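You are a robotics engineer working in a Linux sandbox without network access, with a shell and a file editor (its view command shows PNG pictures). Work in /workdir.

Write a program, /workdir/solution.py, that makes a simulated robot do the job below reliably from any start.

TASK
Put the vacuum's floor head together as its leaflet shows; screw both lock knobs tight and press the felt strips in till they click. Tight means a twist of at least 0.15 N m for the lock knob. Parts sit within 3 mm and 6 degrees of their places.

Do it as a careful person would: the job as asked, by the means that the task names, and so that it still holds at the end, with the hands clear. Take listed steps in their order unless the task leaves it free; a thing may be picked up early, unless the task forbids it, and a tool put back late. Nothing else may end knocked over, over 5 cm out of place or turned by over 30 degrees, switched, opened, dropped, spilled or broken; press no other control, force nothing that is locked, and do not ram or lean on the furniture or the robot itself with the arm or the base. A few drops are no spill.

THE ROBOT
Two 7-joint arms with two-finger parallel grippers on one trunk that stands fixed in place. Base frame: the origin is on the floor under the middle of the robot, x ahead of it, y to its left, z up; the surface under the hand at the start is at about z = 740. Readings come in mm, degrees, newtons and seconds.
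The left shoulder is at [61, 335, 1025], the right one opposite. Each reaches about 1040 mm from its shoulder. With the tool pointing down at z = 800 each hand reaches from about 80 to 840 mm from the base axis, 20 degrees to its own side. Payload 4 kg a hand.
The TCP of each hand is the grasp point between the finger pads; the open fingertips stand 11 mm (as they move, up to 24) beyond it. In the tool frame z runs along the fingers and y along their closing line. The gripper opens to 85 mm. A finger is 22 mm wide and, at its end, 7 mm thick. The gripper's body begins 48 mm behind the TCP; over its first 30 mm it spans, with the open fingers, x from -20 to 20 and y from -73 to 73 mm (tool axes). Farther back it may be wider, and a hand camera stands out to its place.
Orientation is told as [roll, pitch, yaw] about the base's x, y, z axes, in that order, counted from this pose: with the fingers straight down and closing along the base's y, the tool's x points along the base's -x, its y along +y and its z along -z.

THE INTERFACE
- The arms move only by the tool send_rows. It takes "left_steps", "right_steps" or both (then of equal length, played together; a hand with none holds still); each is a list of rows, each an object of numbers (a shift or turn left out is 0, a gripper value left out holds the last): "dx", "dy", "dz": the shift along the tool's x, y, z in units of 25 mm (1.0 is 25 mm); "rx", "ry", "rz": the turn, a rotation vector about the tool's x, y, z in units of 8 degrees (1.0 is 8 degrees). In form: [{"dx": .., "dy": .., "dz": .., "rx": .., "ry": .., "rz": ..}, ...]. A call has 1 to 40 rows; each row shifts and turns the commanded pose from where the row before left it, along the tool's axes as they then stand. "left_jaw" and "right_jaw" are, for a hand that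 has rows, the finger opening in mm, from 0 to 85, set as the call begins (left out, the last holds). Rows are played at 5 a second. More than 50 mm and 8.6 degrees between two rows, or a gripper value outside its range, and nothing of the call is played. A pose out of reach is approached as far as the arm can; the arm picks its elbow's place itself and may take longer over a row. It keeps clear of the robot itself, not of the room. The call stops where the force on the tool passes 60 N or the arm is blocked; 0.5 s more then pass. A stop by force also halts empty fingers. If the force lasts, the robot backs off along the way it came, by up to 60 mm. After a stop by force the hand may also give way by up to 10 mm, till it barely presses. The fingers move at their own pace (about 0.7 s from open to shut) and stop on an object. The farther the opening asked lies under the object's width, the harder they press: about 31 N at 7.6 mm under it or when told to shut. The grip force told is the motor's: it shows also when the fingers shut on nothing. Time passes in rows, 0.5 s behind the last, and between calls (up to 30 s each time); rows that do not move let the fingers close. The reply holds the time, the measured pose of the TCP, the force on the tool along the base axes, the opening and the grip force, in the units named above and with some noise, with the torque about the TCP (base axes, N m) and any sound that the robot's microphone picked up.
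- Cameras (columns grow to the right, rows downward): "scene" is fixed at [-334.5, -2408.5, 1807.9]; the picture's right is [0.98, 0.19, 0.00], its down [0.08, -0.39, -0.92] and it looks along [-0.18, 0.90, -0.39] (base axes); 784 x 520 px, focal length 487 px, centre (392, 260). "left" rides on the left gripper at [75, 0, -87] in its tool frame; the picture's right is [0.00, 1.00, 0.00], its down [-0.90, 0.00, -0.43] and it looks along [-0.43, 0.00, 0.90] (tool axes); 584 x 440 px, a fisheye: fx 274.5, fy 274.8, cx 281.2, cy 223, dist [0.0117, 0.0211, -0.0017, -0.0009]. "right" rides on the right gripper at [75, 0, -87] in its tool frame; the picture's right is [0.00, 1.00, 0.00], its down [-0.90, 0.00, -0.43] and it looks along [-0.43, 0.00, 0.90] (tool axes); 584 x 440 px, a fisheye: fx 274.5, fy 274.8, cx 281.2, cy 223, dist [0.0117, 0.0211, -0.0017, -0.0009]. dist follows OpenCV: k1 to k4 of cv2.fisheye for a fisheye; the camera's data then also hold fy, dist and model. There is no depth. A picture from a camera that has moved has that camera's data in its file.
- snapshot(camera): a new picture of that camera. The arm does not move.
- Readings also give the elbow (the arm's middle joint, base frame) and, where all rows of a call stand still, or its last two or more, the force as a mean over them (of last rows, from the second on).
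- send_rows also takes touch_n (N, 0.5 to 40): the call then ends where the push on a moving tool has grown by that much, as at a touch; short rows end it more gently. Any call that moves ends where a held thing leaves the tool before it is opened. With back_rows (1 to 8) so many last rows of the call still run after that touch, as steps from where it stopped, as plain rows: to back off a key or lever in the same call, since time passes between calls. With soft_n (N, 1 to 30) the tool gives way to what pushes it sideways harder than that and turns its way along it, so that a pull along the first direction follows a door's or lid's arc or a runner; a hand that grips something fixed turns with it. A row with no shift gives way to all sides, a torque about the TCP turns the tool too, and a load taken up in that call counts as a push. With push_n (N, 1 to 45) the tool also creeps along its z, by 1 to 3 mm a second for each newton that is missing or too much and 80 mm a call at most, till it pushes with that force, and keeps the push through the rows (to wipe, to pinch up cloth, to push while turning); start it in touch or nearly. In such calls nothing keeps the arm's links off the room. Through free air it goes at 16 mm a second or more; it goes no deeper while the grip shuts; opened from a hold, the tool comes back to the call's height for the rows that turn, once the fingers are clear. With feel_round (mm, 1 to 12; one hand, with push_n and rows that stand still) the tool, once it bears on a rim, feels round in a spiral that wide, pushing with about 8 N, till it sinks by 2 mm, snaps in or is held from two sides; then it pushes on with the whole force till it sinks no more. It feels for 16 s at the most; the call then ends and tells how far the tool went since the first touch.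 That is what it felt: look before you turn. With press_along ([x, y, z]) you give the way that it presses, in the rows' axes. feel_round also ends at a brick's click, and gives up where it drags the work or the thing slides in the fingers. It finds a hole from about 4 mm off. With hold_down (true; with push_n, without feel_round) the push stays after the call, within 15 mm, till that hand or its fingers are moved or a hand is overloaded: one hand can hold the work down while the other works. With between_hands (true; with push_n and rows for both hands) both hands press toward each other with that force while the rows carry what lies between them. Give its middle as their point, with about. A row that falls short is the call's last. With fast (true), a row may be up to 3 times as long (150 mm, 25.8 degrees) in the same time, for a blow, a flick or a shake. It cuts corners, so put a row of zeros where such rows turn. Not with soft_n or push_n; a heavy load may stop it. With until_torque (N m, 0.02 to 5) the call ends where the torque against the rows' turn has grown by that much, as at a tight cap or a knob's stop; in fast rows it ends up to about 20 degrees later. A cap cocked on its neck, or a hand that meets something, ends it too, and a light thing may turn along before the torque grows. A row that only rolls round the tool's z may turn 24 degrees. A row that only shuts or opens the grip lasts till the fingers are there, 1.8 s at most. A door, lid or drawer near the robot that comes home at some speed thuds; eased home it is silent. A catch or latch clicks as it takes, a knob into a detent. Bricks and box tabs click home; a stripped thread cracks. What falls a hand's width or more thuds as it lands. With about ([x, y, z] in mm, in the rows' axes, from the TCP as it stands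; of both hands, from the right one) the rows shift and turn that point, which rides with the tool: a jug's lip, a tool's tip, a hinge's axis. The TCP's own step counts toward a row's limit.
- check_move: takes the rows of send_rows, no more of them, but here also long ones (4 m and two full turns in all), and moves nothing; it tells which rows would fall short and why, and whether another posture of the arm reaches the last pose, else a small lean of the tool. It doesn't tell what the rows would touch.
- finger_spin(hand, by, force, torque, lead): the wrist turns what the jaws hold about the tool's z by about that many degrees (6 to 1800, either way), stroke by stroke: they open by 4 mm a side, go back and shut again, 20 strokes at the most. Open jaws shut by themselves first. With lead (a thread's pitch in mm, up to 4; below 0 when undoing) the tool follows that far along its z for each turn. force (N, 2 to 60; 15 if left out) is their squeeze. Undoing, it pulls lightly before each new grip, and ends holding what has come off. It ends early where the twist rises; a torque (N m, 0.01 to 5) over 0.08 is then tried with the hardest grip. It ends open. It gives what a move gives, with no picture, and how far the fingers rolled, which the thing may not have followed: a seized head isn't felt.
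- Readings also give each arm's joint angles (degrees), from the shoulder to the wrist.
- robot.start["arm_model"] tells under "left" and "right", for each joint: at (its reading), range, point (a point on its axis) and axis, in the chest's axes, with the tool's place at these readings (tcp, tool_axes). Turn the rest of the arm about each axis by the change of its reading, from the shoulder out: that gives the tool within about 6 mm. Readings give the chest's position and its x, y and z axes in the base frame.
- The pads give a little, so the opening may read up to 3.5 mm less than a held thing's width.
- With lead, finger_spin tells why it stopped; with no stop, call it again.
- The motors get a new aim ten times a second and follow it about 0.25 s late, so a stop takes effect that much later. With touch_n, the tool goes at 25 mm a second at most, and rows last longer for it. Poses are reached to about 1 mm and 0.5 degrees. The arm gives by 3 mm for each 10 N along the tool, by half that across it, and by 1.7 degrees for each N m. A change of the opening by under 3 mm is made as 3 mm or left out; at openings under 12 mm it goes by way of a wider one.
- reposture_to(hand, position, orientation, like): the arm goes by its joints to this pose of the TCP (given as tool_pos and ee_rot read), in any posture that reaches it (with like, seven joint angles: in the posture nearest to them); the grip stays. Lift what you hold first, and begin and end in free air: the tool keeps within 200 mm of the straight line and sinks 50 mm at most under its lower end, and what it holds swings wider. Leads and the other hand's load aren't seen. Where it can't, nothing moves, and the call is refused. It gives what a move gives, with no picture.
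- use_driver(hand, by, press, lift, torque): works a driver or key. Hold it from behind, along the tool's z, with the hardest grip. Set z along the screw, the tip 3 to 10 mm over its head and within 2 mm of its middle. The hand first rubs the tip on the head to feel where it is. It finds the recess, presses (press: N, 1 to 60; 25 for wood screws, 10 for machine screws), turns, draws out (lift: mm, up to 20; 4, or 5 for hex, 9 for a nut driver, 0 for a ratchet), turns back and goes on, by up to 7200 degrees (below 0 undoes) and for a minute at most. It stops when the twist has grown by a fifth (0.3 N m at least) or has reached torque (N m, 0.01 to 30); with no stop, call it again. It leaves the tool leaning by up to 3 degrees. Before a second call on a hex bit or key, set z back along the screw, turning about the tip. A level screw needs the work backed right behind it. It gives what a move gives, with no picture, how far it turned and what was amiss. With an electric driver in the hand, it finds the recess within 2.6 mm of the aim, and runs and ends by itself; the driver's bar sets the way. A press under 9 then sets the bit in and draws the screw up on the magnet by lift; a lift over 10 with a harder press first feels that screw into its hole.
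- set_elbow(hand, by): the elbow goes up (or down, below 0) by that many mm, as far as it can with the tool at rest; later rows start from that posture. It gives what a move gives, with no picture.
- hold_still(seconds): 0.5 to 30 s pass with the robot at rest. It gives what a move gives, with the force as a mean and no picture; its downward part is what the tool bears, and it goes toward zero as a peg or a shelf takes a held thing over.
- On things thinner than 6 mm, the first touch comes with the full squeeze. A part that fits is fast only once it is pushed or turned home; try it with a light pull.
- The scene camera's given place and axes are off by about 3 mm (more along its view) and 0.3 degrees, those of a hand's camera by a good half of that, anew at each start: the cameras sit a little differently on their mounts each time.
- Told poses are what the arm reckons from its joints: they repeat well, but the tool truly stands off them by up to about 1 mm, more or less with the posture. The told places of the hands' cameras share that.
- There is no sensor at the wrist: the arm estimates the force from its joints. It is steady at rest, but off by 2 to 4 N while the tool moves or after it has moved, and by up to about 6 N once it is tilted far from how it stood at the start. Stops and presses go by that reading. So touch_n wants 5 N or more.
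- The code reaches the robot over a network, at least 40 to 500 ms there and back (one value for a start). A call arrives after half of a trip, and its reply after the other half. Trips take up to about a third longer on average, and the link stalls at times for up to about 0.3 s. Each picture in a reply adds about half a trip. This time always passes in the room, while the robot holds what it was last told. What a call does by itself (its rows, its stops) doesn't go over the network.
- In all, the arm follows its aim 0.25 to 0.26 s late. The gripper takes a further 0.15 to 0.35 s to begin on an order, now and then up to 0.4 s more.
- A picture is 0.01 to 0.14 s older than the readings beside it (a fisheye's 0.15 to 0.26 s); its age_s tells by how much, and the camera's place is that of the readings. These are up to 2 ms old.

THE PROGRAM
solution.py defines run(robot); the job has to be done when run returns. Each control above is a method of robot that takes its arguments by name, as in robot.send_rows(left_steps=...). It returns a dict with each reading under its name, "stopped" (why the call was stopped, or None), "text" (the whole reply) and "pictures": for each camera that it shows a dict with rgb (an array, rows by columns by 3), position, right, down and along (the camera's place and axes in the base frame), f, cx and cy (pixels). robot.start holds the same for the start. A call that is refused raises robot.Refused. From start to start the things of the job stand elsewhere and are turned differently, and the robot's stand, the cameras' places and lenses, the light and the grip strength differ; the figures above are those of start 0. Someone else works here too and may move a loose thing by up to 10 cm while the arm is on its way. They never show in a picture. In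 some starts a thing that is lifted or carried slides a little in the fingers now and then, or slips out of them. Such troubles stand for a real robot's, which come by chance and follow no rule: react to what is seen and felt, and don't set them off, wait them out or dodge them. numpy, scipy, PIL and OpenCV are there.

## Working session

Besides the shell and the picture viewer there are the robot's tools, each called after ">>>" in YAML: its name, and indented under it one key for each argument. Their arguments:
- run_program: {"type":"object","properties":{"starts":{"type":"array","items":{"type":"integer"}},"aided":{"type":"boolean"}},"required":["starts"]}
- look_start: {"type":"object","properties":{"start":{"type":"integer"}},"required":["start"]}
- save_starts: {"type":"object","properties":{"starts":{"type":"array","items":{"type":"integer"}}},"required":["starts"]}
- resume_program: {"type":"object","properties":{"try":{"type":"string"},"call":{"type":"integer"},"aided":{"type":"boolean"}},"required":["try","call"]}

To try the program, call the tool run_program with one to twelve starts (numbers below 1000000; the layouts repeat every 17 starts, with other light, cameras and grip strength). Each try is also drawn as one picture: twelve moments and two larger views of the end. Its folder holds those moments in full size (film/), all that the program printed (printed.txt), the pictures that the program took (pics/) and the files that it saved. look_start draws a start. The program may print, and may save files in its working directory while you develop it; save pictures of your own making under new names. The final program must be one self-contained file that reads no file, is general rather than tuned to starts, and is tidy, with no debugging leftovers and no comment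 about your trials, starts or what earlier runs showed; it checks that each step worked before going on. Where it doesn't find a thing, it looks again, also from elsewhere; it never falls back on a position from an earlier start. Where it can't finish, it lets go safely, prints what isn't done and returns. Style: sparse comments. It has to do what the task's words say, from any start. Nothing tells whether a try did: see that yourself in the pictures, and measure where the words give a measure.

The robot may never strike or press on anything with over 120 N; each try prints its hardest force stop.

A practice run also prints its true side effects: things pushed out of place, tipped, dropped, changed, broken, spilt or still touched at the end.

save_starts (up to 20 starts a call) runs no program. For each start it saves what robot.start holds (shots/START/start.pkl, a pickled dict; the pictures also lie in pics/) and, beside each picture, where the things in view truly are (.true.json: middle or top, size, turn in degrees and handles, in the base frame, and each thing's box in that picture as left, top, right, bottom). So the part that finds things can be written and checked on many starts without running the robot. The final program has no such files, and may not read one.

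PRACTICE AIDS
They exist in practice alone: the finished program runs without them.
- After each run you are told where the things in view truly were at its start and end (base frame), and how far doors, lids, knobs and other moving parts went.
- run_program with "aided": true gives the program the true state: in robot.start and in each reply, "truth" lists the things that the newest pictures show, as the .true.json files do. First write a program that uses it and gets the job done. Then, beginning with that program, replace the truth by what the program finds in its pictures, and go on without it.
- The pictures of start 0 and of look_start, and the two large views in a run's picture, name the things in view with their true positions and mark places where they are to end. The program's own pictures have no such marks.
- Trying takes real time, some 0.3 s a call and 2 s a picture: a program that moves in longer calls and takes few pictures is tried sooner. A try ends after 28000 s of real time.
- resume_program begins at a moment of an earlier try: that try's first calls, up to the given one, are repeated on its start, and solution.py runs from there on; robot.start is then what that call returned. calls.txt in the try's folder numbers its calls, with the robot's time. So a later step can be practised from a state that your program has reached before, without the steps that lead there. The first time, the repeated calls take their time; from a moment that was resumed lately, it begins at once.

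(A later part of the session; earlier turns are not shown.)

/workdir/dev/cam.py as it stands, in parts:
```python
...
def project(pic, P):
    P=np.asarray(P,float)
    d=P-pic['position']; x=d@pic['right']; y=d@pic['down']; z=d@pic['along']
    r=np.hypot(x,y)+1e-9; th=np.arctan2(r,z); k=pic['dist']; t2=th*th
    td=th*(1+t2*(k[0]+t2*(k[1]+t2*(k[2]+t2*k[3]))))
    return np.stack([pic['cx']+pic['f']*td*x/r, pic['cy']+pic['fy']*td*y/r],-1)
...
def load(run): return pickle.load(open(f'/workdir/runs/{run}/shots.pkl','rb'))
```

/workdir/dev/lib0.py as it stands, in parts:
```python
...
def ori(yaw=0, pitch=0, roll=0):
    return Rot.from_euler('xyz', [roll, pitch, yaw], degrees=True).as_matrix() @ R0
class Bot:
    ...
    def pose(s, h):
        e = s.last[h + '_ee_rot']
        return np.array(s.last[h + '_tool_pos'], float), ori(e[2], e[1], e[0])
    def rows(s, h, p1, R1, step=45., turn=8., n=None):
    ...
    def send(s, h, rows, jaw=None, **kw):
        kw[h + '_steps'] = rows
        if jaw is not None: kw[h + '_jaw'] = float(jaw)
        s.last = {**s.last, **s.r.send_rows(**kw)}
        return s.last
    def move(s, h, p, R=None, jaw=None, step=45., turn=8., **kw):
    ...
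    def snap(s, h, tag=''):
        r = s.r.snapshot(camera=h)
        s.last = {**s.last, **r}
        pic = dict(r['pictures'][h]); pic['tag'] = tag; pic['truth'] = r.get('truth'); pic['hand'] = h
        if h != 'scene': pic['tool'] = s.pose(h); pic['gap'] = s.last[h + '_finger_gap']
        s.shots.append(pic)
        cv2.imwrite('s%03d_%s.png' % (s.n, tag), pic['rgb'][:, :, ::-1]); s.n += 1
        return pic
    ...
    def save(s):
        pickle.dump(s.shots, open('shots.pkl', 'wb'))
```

View /workdir/pics/m.png

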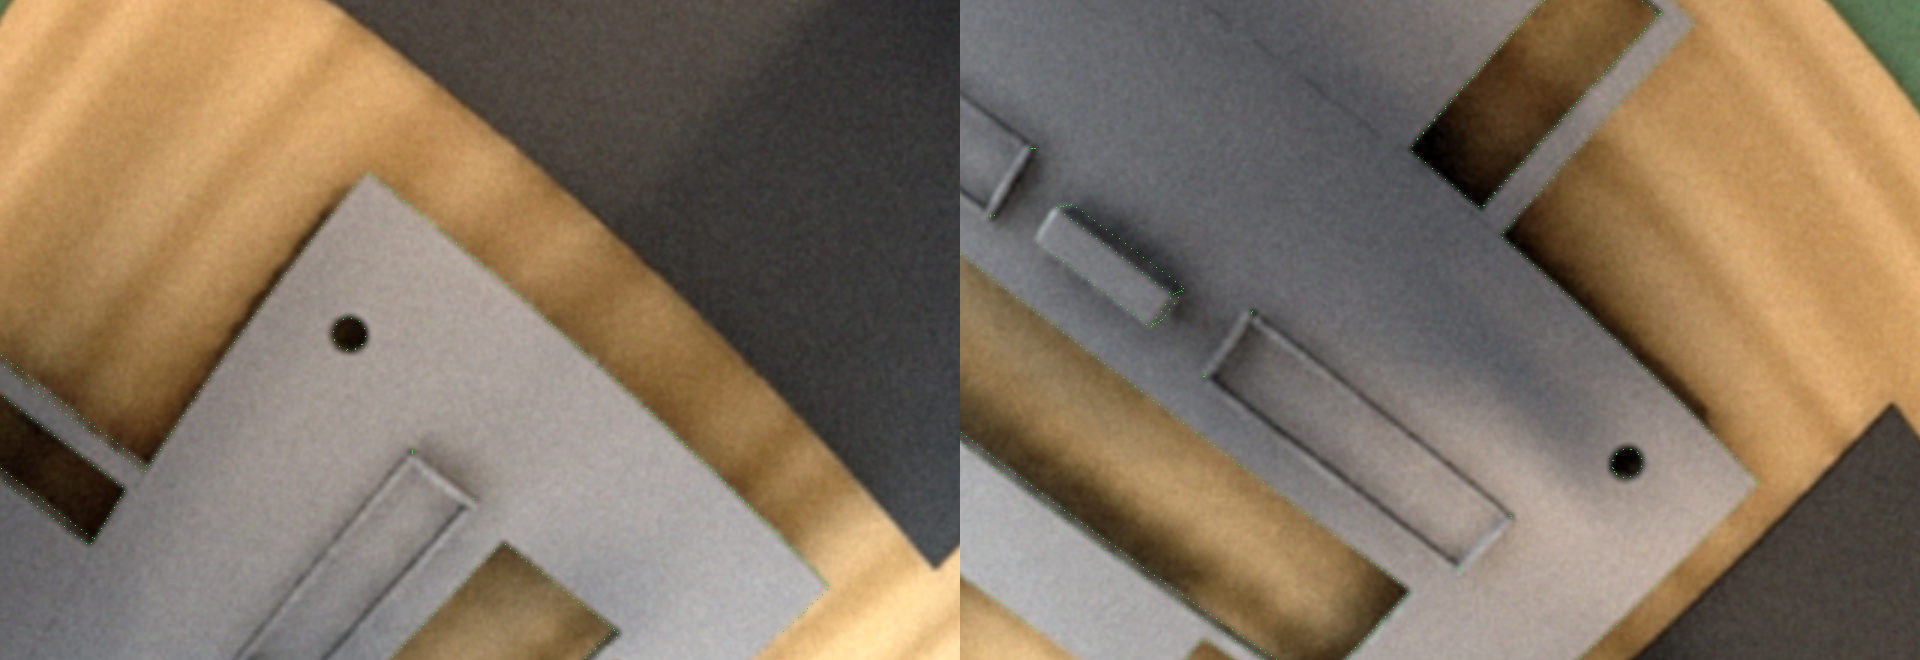

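```bash
cd /workdir/dev
cat > e5.py <<'EOF'
def tip(g): return 11 + np.sqrt(57.15**2 - (g / 2 - 5.35)**2) - 43.4
def run(robot):
    b = Bot(robot)
    cur = {'left': 0, 'right': 0}
    def still(h, n=2, jaw=None): return b.send(h, [{'dx': 0}] * n, jaw)
    def go(h, p, yaw, jaw=None, fine=False, step=45.):
        while abs(yaw - cur[h]) > 120:
            cur[h] += 120 * np.sign(yaw - cur[h]); b.move(h, b.pose(h)[0], ori(cur[h]))
        cur[h] = yaw
        b.send(h, b.rows(h, p, ori(yaw), step), jaw)
        if fine:
            for i in range(6):
                e = np.array(p) - b.pose(h)[0]
                if np.hypot(*e[:2]) < .35 and abs(e[2]) < .6: break
                b.send(h, b.rows(h, b.pose(h)[0] + .6 * e, b.pose(h)[1]))
    def rep(t, h):
        r = b.last
        print(t, r['t'], r[h + '_tool_pos'], r[h + '_ee_rot'], 'F', r[h + '_ft_force'], 'T', r[h + '_ft_torque'], 'g', r[h + '_finger_gap'], r[h + '_finger_force'], r['stopped'], [l for l in r['text'].split('\n') if not l.startswith(('left', 'right', 'chest', 't:'))])
    def tru(h, name):
        p = b.snap(h, name.replace(' ', '_'))
        print('   truth', [(t['name'], t['centre'], t['yaw'], t['tilt'], t['foot_top_z']) for t in p['truth'] if t['name'] in (name, 'floor head shell')] if isinstance(p['truth'], list) else p['truth'])
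    def pick(h, name, xy, ztip, yaw, w, extra=10):
        z = ztip + tip(w)
        go(h, [*b.pose(h)[0][:2], 880], cur[h]); go(h, [*xy, 880], yaw, w + extra)
        go(h, [*xy, z + 8], yaw, step=20); go(h, [*xy, z], yaw, fine=True)
        still(h, 4, max(0, w - 8)); rep('grip ' + name, h)
        go(h, [*xy, z + 20], yaw, step=10); go(h, [*xy, 880], yaw)
    def place(h, name, xy, ztip, yaw, w, above, extra=8, force=10):
        z = ztip + tip(w)
        go(h, [*xy, 880], yaw); go(h, [*xy, z + above + 6], yaw, step=20); go(h, [*xy, z + above], yaw, fine=True); tru(h, name)
        b.send(h, [{'dz': .04}] * int(above + 4), touch_n=7); rep('touch (want %.1f)' % z, h)
        if b.pose(h)[0][2] > z + 1.2:
            b.send(h, [{'dz': 0}] * 3, push_n=force, feel_round=4); rep('feel', h)
        tru(h, name)
        if extra:
            still(h, 3, w + extra); rep('open', h)
            go(h, [*b.pose(h)[0][:2], z + 25], yaw, step=10); go(h, [*xy, z + 50], yaw); tru(h, name)
    O = np.array([549., 60.]); Z = 751
    def rot(a, v): a = np.radians(a); return np.array([v[0] * np.cos(a) - v[1] * np.sin(a), v[0] * np.sin(a) + v[1] * np.cos(a)])
    go('left', [400, 450, 1000], 0)
    pick('right', 'throat', np.array([578.2, -318.8]) + rot(88, (10, 0)), 749 + 17, -92, 38); place('right', 'suction throat', O + (43, 0), Z + 3 + 17, -180, 38, 8)
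    pick('right', 'motor', [519.9, -322.6], 749 + 8, -80, 26); place('right', 'brush motor', O + (25, -62), Z + 15.5 + 8, -90, 26, 8)
    pick('right', 'idler', [432, -270], 769 + 5, 0, 6, 8); place('right', 'idler gear', O + (6.5, -94), Z + 25.4 + 5, 0, 6, 18, 4)
    pick('right', 'block', np.array([412, -94]) + rot(171, (0, 2.5)), 749 + 27.5, -99, 22); place('right', 'bearing block', O + (-18, -107.5), Z + 3 + 27.5, -90, 22, 15, 6)
    go('right', [450, -200, 950], 0)
    pick('left', 'block', np.array([432, 351]) + rot(74, (0, -2.5)), 749 + 25, 164, 22); place('left', 'bearing block', O + (-18, 107.5), Z + 3 + 25, 90, 22, 15, 6)
    go('left', [450, 400, 950], 90)
    pick('right', 'roll', [667, -218], 773 - 7, -90, 34); place('right', 'brush roll', O + (-18, 0), Z + 25.4 - 7, -90, 30, 20, 12)
    for y, s in ((-135, 1), (-200, -1)):
        pick('right', 'wheel', [512, y], 776 + 9, 0, 14); place('right', 'rear wheel', O + (90, 38 * s), Z + 33.9 + 9, 0, 14, 28)
    for y, s in ((-135, 1), (-200, -1)):
        pick('right', 'roller', [432, y], 769 + 4.5, 0, 20, 8); place('right', 'front roller', O + (-50, 70 * s), Z + 35.9 + 4.5, 0, 20, 16)
    go('right', [450, -200, 950], 0)
    pick('left', 'plate', [574 + 17, 338], 763 + 5, 90, 8); b.snap('left', 'plate_held'); place('left', 'sole plate', O + (17, 0), Z + 39 + 5, 90, 8, 22)
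    go('left', [600, 338, 900], 90); b.snap('left', 'under')
    pick('left', 'knob', [488, 358], 749 + 2.5, 90, 26); place('left', 'lock knob', O + (48, 100), Z + 54 + 2.5, 90, 26, 4, 0, 6)
    for i in range(3):
        b.last = {**b.last, **robot.finger_spin(hand='left', by=1080, lead=1.0, torque=0.2)}; rep('spin', 'left'); tru('left', 'lock knob')
    b.save()
EOF
cat lib0.py e5.py > ../solution.py
```

```text
(no output)
```

>>> run_program:
  starts: [7]
  aided: true

```text
start 7: the program ran to its end; ended at 521 s after 302 calls; force stops 0; side effects: none; picture: runs/006_start7/film.png
truly, at the start (base frame, mm): bearing block middle [432.0, 351.0, 766.0], turned 164.0 degrees; front roller middle [432.0, -135.0, 769.0], turned -90.0 degrees; rear wheel middle [512.0, -135.0, 776.0], turned -90.0 degrees; bearing block middle [412.0, -94.0, 766.0], turned 81.0 degrees; front roller middle [432.0, -200.0, 769.0], turned -90.0 degrees; rear wheel middle [512.0, -200.0, 776.0], turned -90.0 degrees; brush motor middle [521.0, -330.0, 759.0], turned -80.0 degrees; idler gear middle [432.0, -270.0, 769.0], turned -90.0 degrees; brush roll middle [667.0, -218.0, 773.0], turned -90.0 degrees; suction throat middle [578.0, -319.0, 766.0], turned -2.0 degrees; sole plate middle [601.0, 338.0, 769.0], turned -90.0 degrees; lock knob middle [488.0, 358.0, 755.0], turned -5.0 degrees; felt strip middle [424.0, 182.0, 754.0], turned -42.0 degrees; lock knob middle [579.0, -226.0, 755.0], turned 89.0 degrees; felt strip middle [443.0, 445.0, 754.0], turned 54.0 degrees; floor head shell middle [590.0, 60.0, 778.0], turned -90.0 degrees
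truly, at the end (base frame, mm): bearing block middle [531.0, 171.0, 773.0], turned 86.0 degrees; front roller middle [503.0, 133.0, 784.0], turned -94.0 degrees; rear wheel middle [633.0, 93.0, 786.0], turned -92.0 degrees; bearing block middle [515.0, -48.0, 772.0], turned 86.0 degrees; front roller middle [486.0, -6.0, 770.0], turned -168.0 degrees; rear wheel middle [753.0, 36.0, 764.0], turned -96.0 degrees; brush motor middle [560.0, -10.0, 778.0], turned -94.0 degrees; brush roll middle [524.0, 61.0, 778.0], turned -94.0 degrees; suction throat middle [573.0, 59.0, 772.0], turned -94.0 degrees; sole plate middle [571.0, 58.0, 805.0], turned -91.0 degrees; lock knob middle [589.0, 205.0, 755.0], turned 97.0 degrees; felt strip middle [424.0, 182.0, 754.0], turned -42.0 degrees; lock knob middle [579.0, -226.0, 755.0], turned 89.0 degrees; felt strip middle [443.0, 445.0, 754.0], turned 54.0 degrees; floor head shell middle [581.0, 58.0, 778.0], turned -94.0 degrees; floor head board middle [557.0, 60.0, 759.0], turned -90.0 degrees
[562.9, 58.5, 831.3] [-1.1, 0.6, 89.1] F [-0.2, -0.6, 0.3] T [0.19, 0.02, 0.08] g 15.7 0.0 None []
   truth [('sole plate', [574.0, 59.0, 810.0], -90.0, 7, [791.0, 828.0]), ('floor head shell', [581.0, 58.0, 778.0], -94.0, 0, [751.0, 805.0])]
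grip knob 471.5 [488.2, 358.6, 775.9] [0.0, 0.1, 90.5] F [-0.6, -0.2, 0.1] T [0.03, -0.08, 0.13] g 25.9 26.2 None []
   truth [('lock knob', [596.0, 160.0, 815.0], -6.0, 1, [809.0, 821.0]), ('lock knob', [579.0, -226.0, 755.0], 89.0, 0, [749.0, 761.0]), ('floor head shell', [581.0, 58.0, 778.0], -94.0, 0, [751.0, 805.0])]
touch (want 831.7) 481.0 [597.7, 160.0, 832.4] [-0.1, -0.4, 90.0] F [0.4, -0.1, 2.4] T [0.09, 0.07, 0.13] g 25.9 26.5 stopped in row 8 (left hand): the force on the tool changed by as much as was asked; the commanded pose now lies on the row's line, as far along as the tool got ["stopped in row 8 (left hand): the force on the tool changed by as much as was asked; the commanded pose now lies on the row's line, as far along as the tool got"]
   truth [('lock knob', [597.0, 160.0, 811.0], -6.0, 0, [805.0, 818.0]), ('lock knob', [579.0, -226.0, 755.0], 89.0, 0, [749.0, 761.0]), ('floor head shell', [581.0, 58.0, 778.0], -94.0, 0, [751.0, 805.0])]
spin 516.9 [600.0, 161.4, 833.1] [-0.1, -0.2, 149.6] F [0.3, 0.6, 0.4] T [0.08, 0.03, 0.05] g 0.0 27.4 the grip shut on nothing ['fingers rolled: 300.0', 'strokes: 3', 'stopped: the grip shut on nothing']
   truth [('lock knob', [589.0, 205.0, 755.0], 97.0, 180, [749.0, 761.0]), ('lock knob', [579.0, -226.0, 755.0], 89.0, 0, [749.0, 761.0]), ('floor head shell', [581.0, 58.0, 778.0], -94.0, 0, [751.0, 805.0])]
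spin 519.1 [600.0, 161.4, 833.1] [-0.1, -0.2, 149.6] F [0.3, 0.6, 0.4] T [0.08, 0.02, 0.07] g 0.0 27.8 the jaws are shut, and hold nothing ['fingers rolled: 0.0', 'strokes: 0', 'stopped: the jaws are shut, and hold nothing']
   truth [('lock knob', [589.0, 205.0, 755.0], 97.0, 180, [749.0, 761.0]), ('lock knob', [579.0, -226.0, 755.0], 89.0, 0, [749.0, 761.0]), ('floor head shell', [581.0, 58.0, 778.0], -94.0, 0, [751.0, 805.0])]
spin 521.2 [600.0, 161.4, 833.1] [-0.1, -0.2, 149.6] F [0.3, 0.7, 0.5] T [0.07, 0.03, 0.05] g 0.0 27.5 the jaws are shut, and hold nothing ['fingers rolled: 0.0', 'strokes: 0', 'stopped: the jaws are shut, and hold nothing']
   truth [('lock knob', [589.0, 205.0, 755.0], 97.0, 180, [749.0, 761.0]), ('lock knob', [579.0, -226.0, 755.0], 89.0, 0, [749.0, 761.0]), ('floor head shell', [581.0, 58.0, 778.0], -94.0, 0, [751.0, 805.0])]
```

```bash
cd /workdir; sed -e 's/floor head shell/SH/; s/\.0\b//g; s/stopped in row \([0-9]*\) ([a-z]* hand): the force.*/TOUCH \1/; s/None \[\]//; s/ T \[[^]]*\]//' runs/006_start7/printed.txt | grep -v "^move" | awk '/truth/{n++; if(prev~/^grip/){prev=$0; next}} {print; prev=$0}' | cut -c1-260 | head -48
```

```text
grip throat 13.5 [578.8, -308.9, 789.3] [0.3, -0.1, -92.3] F [2.8, 2.1, -1.7] g 38.1 26.3 
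touch (want 794.1) 23.6 [591.9, 60.3, 795.4] [-0.1, 0, 179.8] F [1.1, 1.5, 1.7] g 38.1 26.7 TOUCH 12
feel 40.8 [588.4, 61.6, 795.3] [0.4, 0.5, 178.3] F [0, -6, 8.9] g 38.1 26.8 None ['the right tool went since the first touch: [-3.6, 1.2, -0.1]']
   truth [('suction throat', [579, 62, 773], -92, 0, [755, 790]), ('SH', [587, 61, 778], -92, 0, [751, 805])]
open 42.8 [588.3, 61.5, 795.2] [0.4, 0.5, 178.3] F [1.5, 0.9, -1.2] g 46.1 0.1 
   truth [('suction throat', [579, 61, 772], -91, 0, [755, 790]), ('SH', [587, 61, 778], -92, 0, [751, 805])]
grip motor 53.9 [519.9, -322.3, 781.1] [0.2, -0.4, -80.1] F [1.5, 1.5, 0.1] g 25.9 26 
touch (want 798.7) 64.5 [574.3, -1.6, 806.1] [-0.1, -0.2, -90.1] F [0.6, 2.5, -2.3] g 25.9 26.6 TOUCH 7
feel 72.6 [568.9, -0.9, 800] [-0.2, -0.9, -90.4] F [0.6, 1.4, 0] g 25.9 27 stopped in row 3 (right hand): it sank and bears again, or is held from two sides; the commanded pose is now the measured one ['the right tool went since the first touch: [-5.5, 0.5, -6
   truth [('brush motor', [569, -9, 778], -91, 0, [768, 788]), ('SH', [587, 59, 778], -92, 0, [751, 805])]
open 74.2 [568.8, -0.9, 800] [-0.2, -0.9, -90.4] F [0.6, 1.5, -0.5] g 33.9 0.1 
   truth [('brush motor', [569, -9, 778], -91, 0, [768, 788]), ('SH', [587, 59, 778], -92, 0, [751, 805])]
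grip idler 89.1 [431.9, -270.3, 798.2] [0.2, 0, -0.2] F [1.4, 1.5, -1.2] g 6.1 32.3 
touch (want 806.1) 103.2 [554.9, -33.8, 812.7] [0.1, 0, 0.1] F [0.8, -0.2, 0.6] g 6.1 33.1 TOUCH 15
feel 110.9 [549.1, -31.7, 807] [-0.2, 0.1, 0] F [0.4, 3.3, 0.2] g 6.1 32.5 stopped in row 3 (right hand): it sank and bears again, or is held from two sides; the commanded pose is now the measured one ['the right tool went since the first touch: [-5.7, 2, -5.5
   truth [('idler gear', [549, -32, 778], -90, 15, [763, 793]), ('SH', [586, 61, 778], -92, 0, [751, 805])]
open 112.3 [549.1, -31.7, 807] [-0.2, 0, 0] F [0.4, 3.2, -0.5] g 9.9 0 
   truth [('idler gear', [549, -32, 778], -90, 15, [763, 793]), ('SH', [586, 61, 778], -92, 0, [751, 805])]
grip block 122.5 [411.6, -96.5, 801] [0, 0, -99.2] F [0.7, 0.8, 1.2] g 22.1 26.5 
touch (want 806) 134.3 [531.4, -47.9, 818.9] [0.1, 0, -90] F [2.3, 0.2, -0.9] g 22.1 26.4 TOUCH 8
feel 146.6 [525.8, -47.9, 807.1] [-0.5, -1.9, -91.1] F [1.1, 1.9, -0.8] g 22.1 26.8 stopped in row 3 (right hand): it sank and bears again, or is held from two sides; the commanded pose is now the measured one ['the right tool went since the first touch: [-5.5
   truth [('bearing block', [432, 351, 766], 164, 0, [749, 784]), ('bearing block', [526, -47, 773], 89, 5, [755, 791]), ('SH', [587, 61, 778], -91, 0, [751, 805])]
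open 148.2 [525.8, -47.9, 807.1] [-0.5, -1.8, -91.1] F [1.3, 2.3, -1.4] g 28 0.1 
   truth [('bearing block', [432, 351, 766], 164, 0, [749, 784]), ('bearing block', [526, -48, 772], 89, 0, [755, 790]), ('SH', [587, 61, 778], -91, 0, [751, 805])]
grip block 167.7 [434.6, 350.1, 798.7] [-0.1, 0.3, 163.9] F [-1.2, -0.2, -0.6] g 22.1 26.5 
touch (want 803.5) 179.7 [530.9, 167.7, 805] [0.1, -0.1, 90.1] F [-0.7, 1.5, 0.8] g 22.1 26.8 TOUCH 17
feel 196.9 [531.3, 168.1, 804.7] [-0.2, 0, 88.4] F [0.3, -0.8, 7] g 22.1 26.4 None ['the left tool went since the first touch: [0.6, 0.2, -0.2]']
   truth [('bearing block', [531, 171, 773], 88, 0, [755, 790]), ('bearing block', [525, -49, 772], 88, 0, [755, 790]), ('SH', [587, 60, 778], -92, 0, [751, 805])]
open 198.9 [531.1, 168.1, 804.7] [-0.2, 0, 88.4] F [-0.3, 0.2, -0.1] g 28 0 
   truth [('bearing block', [531, 171, 772], 88, 0, [755, 790]), ('bearing block', [525, -49, 772], 88, 0, [755, 790]), ('SH', [587, 59, 778], -92, 0, [751, 805])]
grip roll 215.9 [667.3, -218, 789.8] [-0.2, 0, -89.9] F [1.9, 3.1, 0.9] g 33.9 26.2 
touch (want 793.3) 225.9 [530.8, 59.5, 803.1] [-0.3, -0.4, -90.1] F [1, 1.3, 1] g 33.9 26.7 TOUCH 14
feel 233.4 [527.4, 61.7, 794.3] [0, 1.9, -91.3] F [0.6, 0.1, 1.5] g 33.6 26.5 stopped in row 3 (right hand): it sank and bears again, or is held from two sides; the commanded pose is now the measured one ['the right tool went since the first touch: [-3.8, 1.3,
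   truth [('brush roll', [527, 62, 778], -92, 13, [757, 798]), ('SH', [587, 59, 778], -92, 0, [751, 805])]
open 235.1 [528.1, 61.6, 794.3] [0, 1.9, -91.2] F [1.3, 2.2, -2] g 41.9 0 
   truth [('brush roll', [528, 62, 778], -92, 15, [757, 799]), ('SH', [587, 59, 778], -92, 0, [751, 805])]
grip wheel 249.2 [511.8, -134.8, 810] [-0.1, 0, 0.2] F [3, 1.3, -0.8] g 14.1 29.7 
touch (want 818.6) 263.2 [639, 97.8, 848] [0.4, -0.3, -0.3] F [1.5, 1, 1.4] g 14.1 29.5 TOUCH 8
feel 278.8 [631.4, 105.7, 819.6] [-0.7, 0.4, 1] F [-2.9, -1.1, 6.5] g 14.1 29.6 None ['the right tool went since the first touch: [-6.3, 8.8, -4.6]']
   truth [('rear wheel', [631, 105, 786], -89, 15, [757, 815]), ('rear wheel', [512, -200, 776], -90, 15, [747, 805]), ('SH', [583, 66, 778], -88, 0, [751, 805])]
open 281.3 [631.3, 105.7, 819.6] [-0.7, 0.4, 1] F [0.6, 1.7, -2.1] g 22.1 0 
   truth [('rear wheel', [631, 105, 786], -89, 15, [757, 815]), ('rear wheel', [512, -200, 776], -90, 15, [747, 805]), ('SH', [583, 66, 778], -88, 0, [751, 805])]
grip wheel 296.1 [512.4, -199.9, 810.6] [-0.2, 0.2, -0.1] F [1.8, 3.1, -0.5] g 14.1 29.5 
touch (want 818.6) 310 [639.3, 21.2, 848.9] [0.1, 0.1, 0] F [1.2, 3.1, 0.1] g 14.1 29.3 TOUCH 7
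feel 327.2 [635.8, 24.1, 849.1] [0.5, 0.4, -0.8] F [-2.9, 4.7, 8.5] g 14.1 29.6 None ['the right tool went since the first touch: [-2.8, 2.4, 0.2]']
   truth [('rear wheel', [629, 105, 786], -91, 15, [757, 815]), ('rear wheel', [635, 24, 815], -91, 15, [785, 844]), ('SH', [579, 67, 778], -91, 0, [751, 805])]
open 329.2 [635.8, 24, 849.1] [0.3, 0.2, -0.6] F [1.4, 2.4, -0.2] g 22.1 0 
   truth [('rear wheel', [629, 105, 786], -91, 15, [757, 815]), ('rear wheel', [747, 36, 764], -96, 33, [731, 797]), ('SH', [580, 67, 778], -91, 0, [751, 805])]
```

```bash
cd /workdir/dev
python3 -c "
from cam import *
import json
def f(c): 
    c=np.log(np.asarray(c,float)+6); return np.round([c[0]-c[1],c[2]-c[1],c[1]],2)
def patch(p,x,y,z,r=12):
    g=np.mgrid[-r:r+1:3,-r:r+1:3].reshape(2,-1).T; uv=project(p,np.c_[g+[x,y],np.full(len(g),z)])
    if uv.min()<0 or uv[:,0].max()>583 or uv[:,1].max()>255: return None
    return np.median(p['rgb'][uv[:,1].astype(int),uv[:,0].astype(int)],0)
S=load('005_start7')[:53]
print([ (lambda c: None if c is None else int(c[1]))(patch(p,470,-100,749)) for p in S])
for s in range(17):
    d=pickle.load(open(f'../shots/{s}/start.pkl','rb'))
    sh=[t for t in json.load(open(f'../shots/{s}/pics/000_left.true.json'))['things'] if 'shell' in t['name']][0]['centre']
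    o=[]
    for h in ('left','right'):
        p=d['pictures'][h]
        for q in ((sh[0]-145,sh[1]-100,749),(sh[0]-220,sh[1]-130,740)):
            c=patch(p,*q); o.append(None if c is None else f(c))
    p=d['pictures']['left']
    print(s,*o,p['f'],p['cx'],p['cy'])
"
```

```text
[None, None, 127, 114, None, None, None, None, 18, None, 119, None, 107, 145, None, None, None, None, None, None, 119, None, None, None, None, None, None, None, 128, None, None, 45, None, None, None, 151, 163, None, None, None, None, None, 126, None, 131, None, None, 123, 112, 149, None, 141, None]
0 [ 0.21 -0.29  4.93] [-0.19 -0.19  4.84] [ 0.2  -0.31  4.92] [-0.22 -0.2   4.8 ] 274.5 281.2 223.0
1 [ 0.12 -0.31  4.91] [-0.3  -0.18  4.84] [ 0.09 -0.27  4.96] [-0.33 -0.15  4.84] 274.5 281.2 223.0
2 [ 0.2  -0.32  4.93] [-0.21 -0.2   4.74] [ 0.21 -0.32  5.07] [-0.19 -0.2   4.86] 274.5 281.2 223.0
3 [ 0.22 -0.37  4.9 ] [-0.19 -0.26  4.71] [ 0.13 -0.29  4.97] None 274.5 281.2 223.0
4 [ 0.14 -0.29  4.88] [-0.29 -0.17  4.7 ] [ 0.2  -0.33  4.93] None 274.5 281.2 223.0
5 [ 0.19 -0.34  4.8 ] [-0.22 -0.24  4.61] [ 0.23 -0.34  4.93] [-0.19 -0.23  4.74] 274.5 281.2 223.0
6 [ 0.16 -0.24  4.57] [-0.27 -0.13  4.39] [ 0.23 -0.27  4.96] None 274.5 281.2 223.0
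7 [ 0.2  -0.33  4.93] [-0.19 -0.22  4.79] [ 0.18 -0.31  5.1 ] [-0.21 -0.21  4.98] 274.5 281.2 223.0
8 [ 0.19 -0.26  4.87] [-0.26 -0.18  4.83] [ 0.18 -0.3   5.02] None 274.5 281.2 223.0
9 [ 0.17 -0.34  4.8 ] [-0.22 -0.21  4.7 ] [ 0.2  -0.35  4.91] [-0.24 -0.24  4.82] 274.5 281.2 223.0
10 [ 0.14 -0.26  4.96] [-0.26 -0.13  4.77] [ 0.1  -0.25  5.15] [-0.31 -0.13  4.96] 274.5 281.2 223.0
11 [ 0.13 -0.35  4.92] [-0.31 -0.22  4.86] [ 0.18 -0.34  4.94] [-0.22 -0.21  4.88] 274.5 281.2 223.0
12 [ 0.24 -0.37  4.69] [-0.15 -0.27  4.39] [ 0.24 -0.34  4.99] [-0.18 -0.23  4.76] 274.5 281.2 223.0
13 [ 0.2  -0.32  4.85] [-0.22 -0.22  4.62] [ 0.19 -0.32  5.  ] [-0.21 -0.22  4.77] 274.5 281.2 223.0
14 [ 0.12 -0.21  4.88] [-0.3  -0.09  4.75] [ 0.11 -0.23  5.  ] [-0.29 -0.11  4.88] 274.5 281.2 223.0
15 [ 0.23 -0.35  4.81] [-0.19 -0.24  4.63] [ 0.25 -0.33  4.74] None 274.5 281.2 223.0
16 [ 0.14 -0.32  5.27] None [ 0.15 -0.33  5.02] None 274.5 281.2 223.0
```

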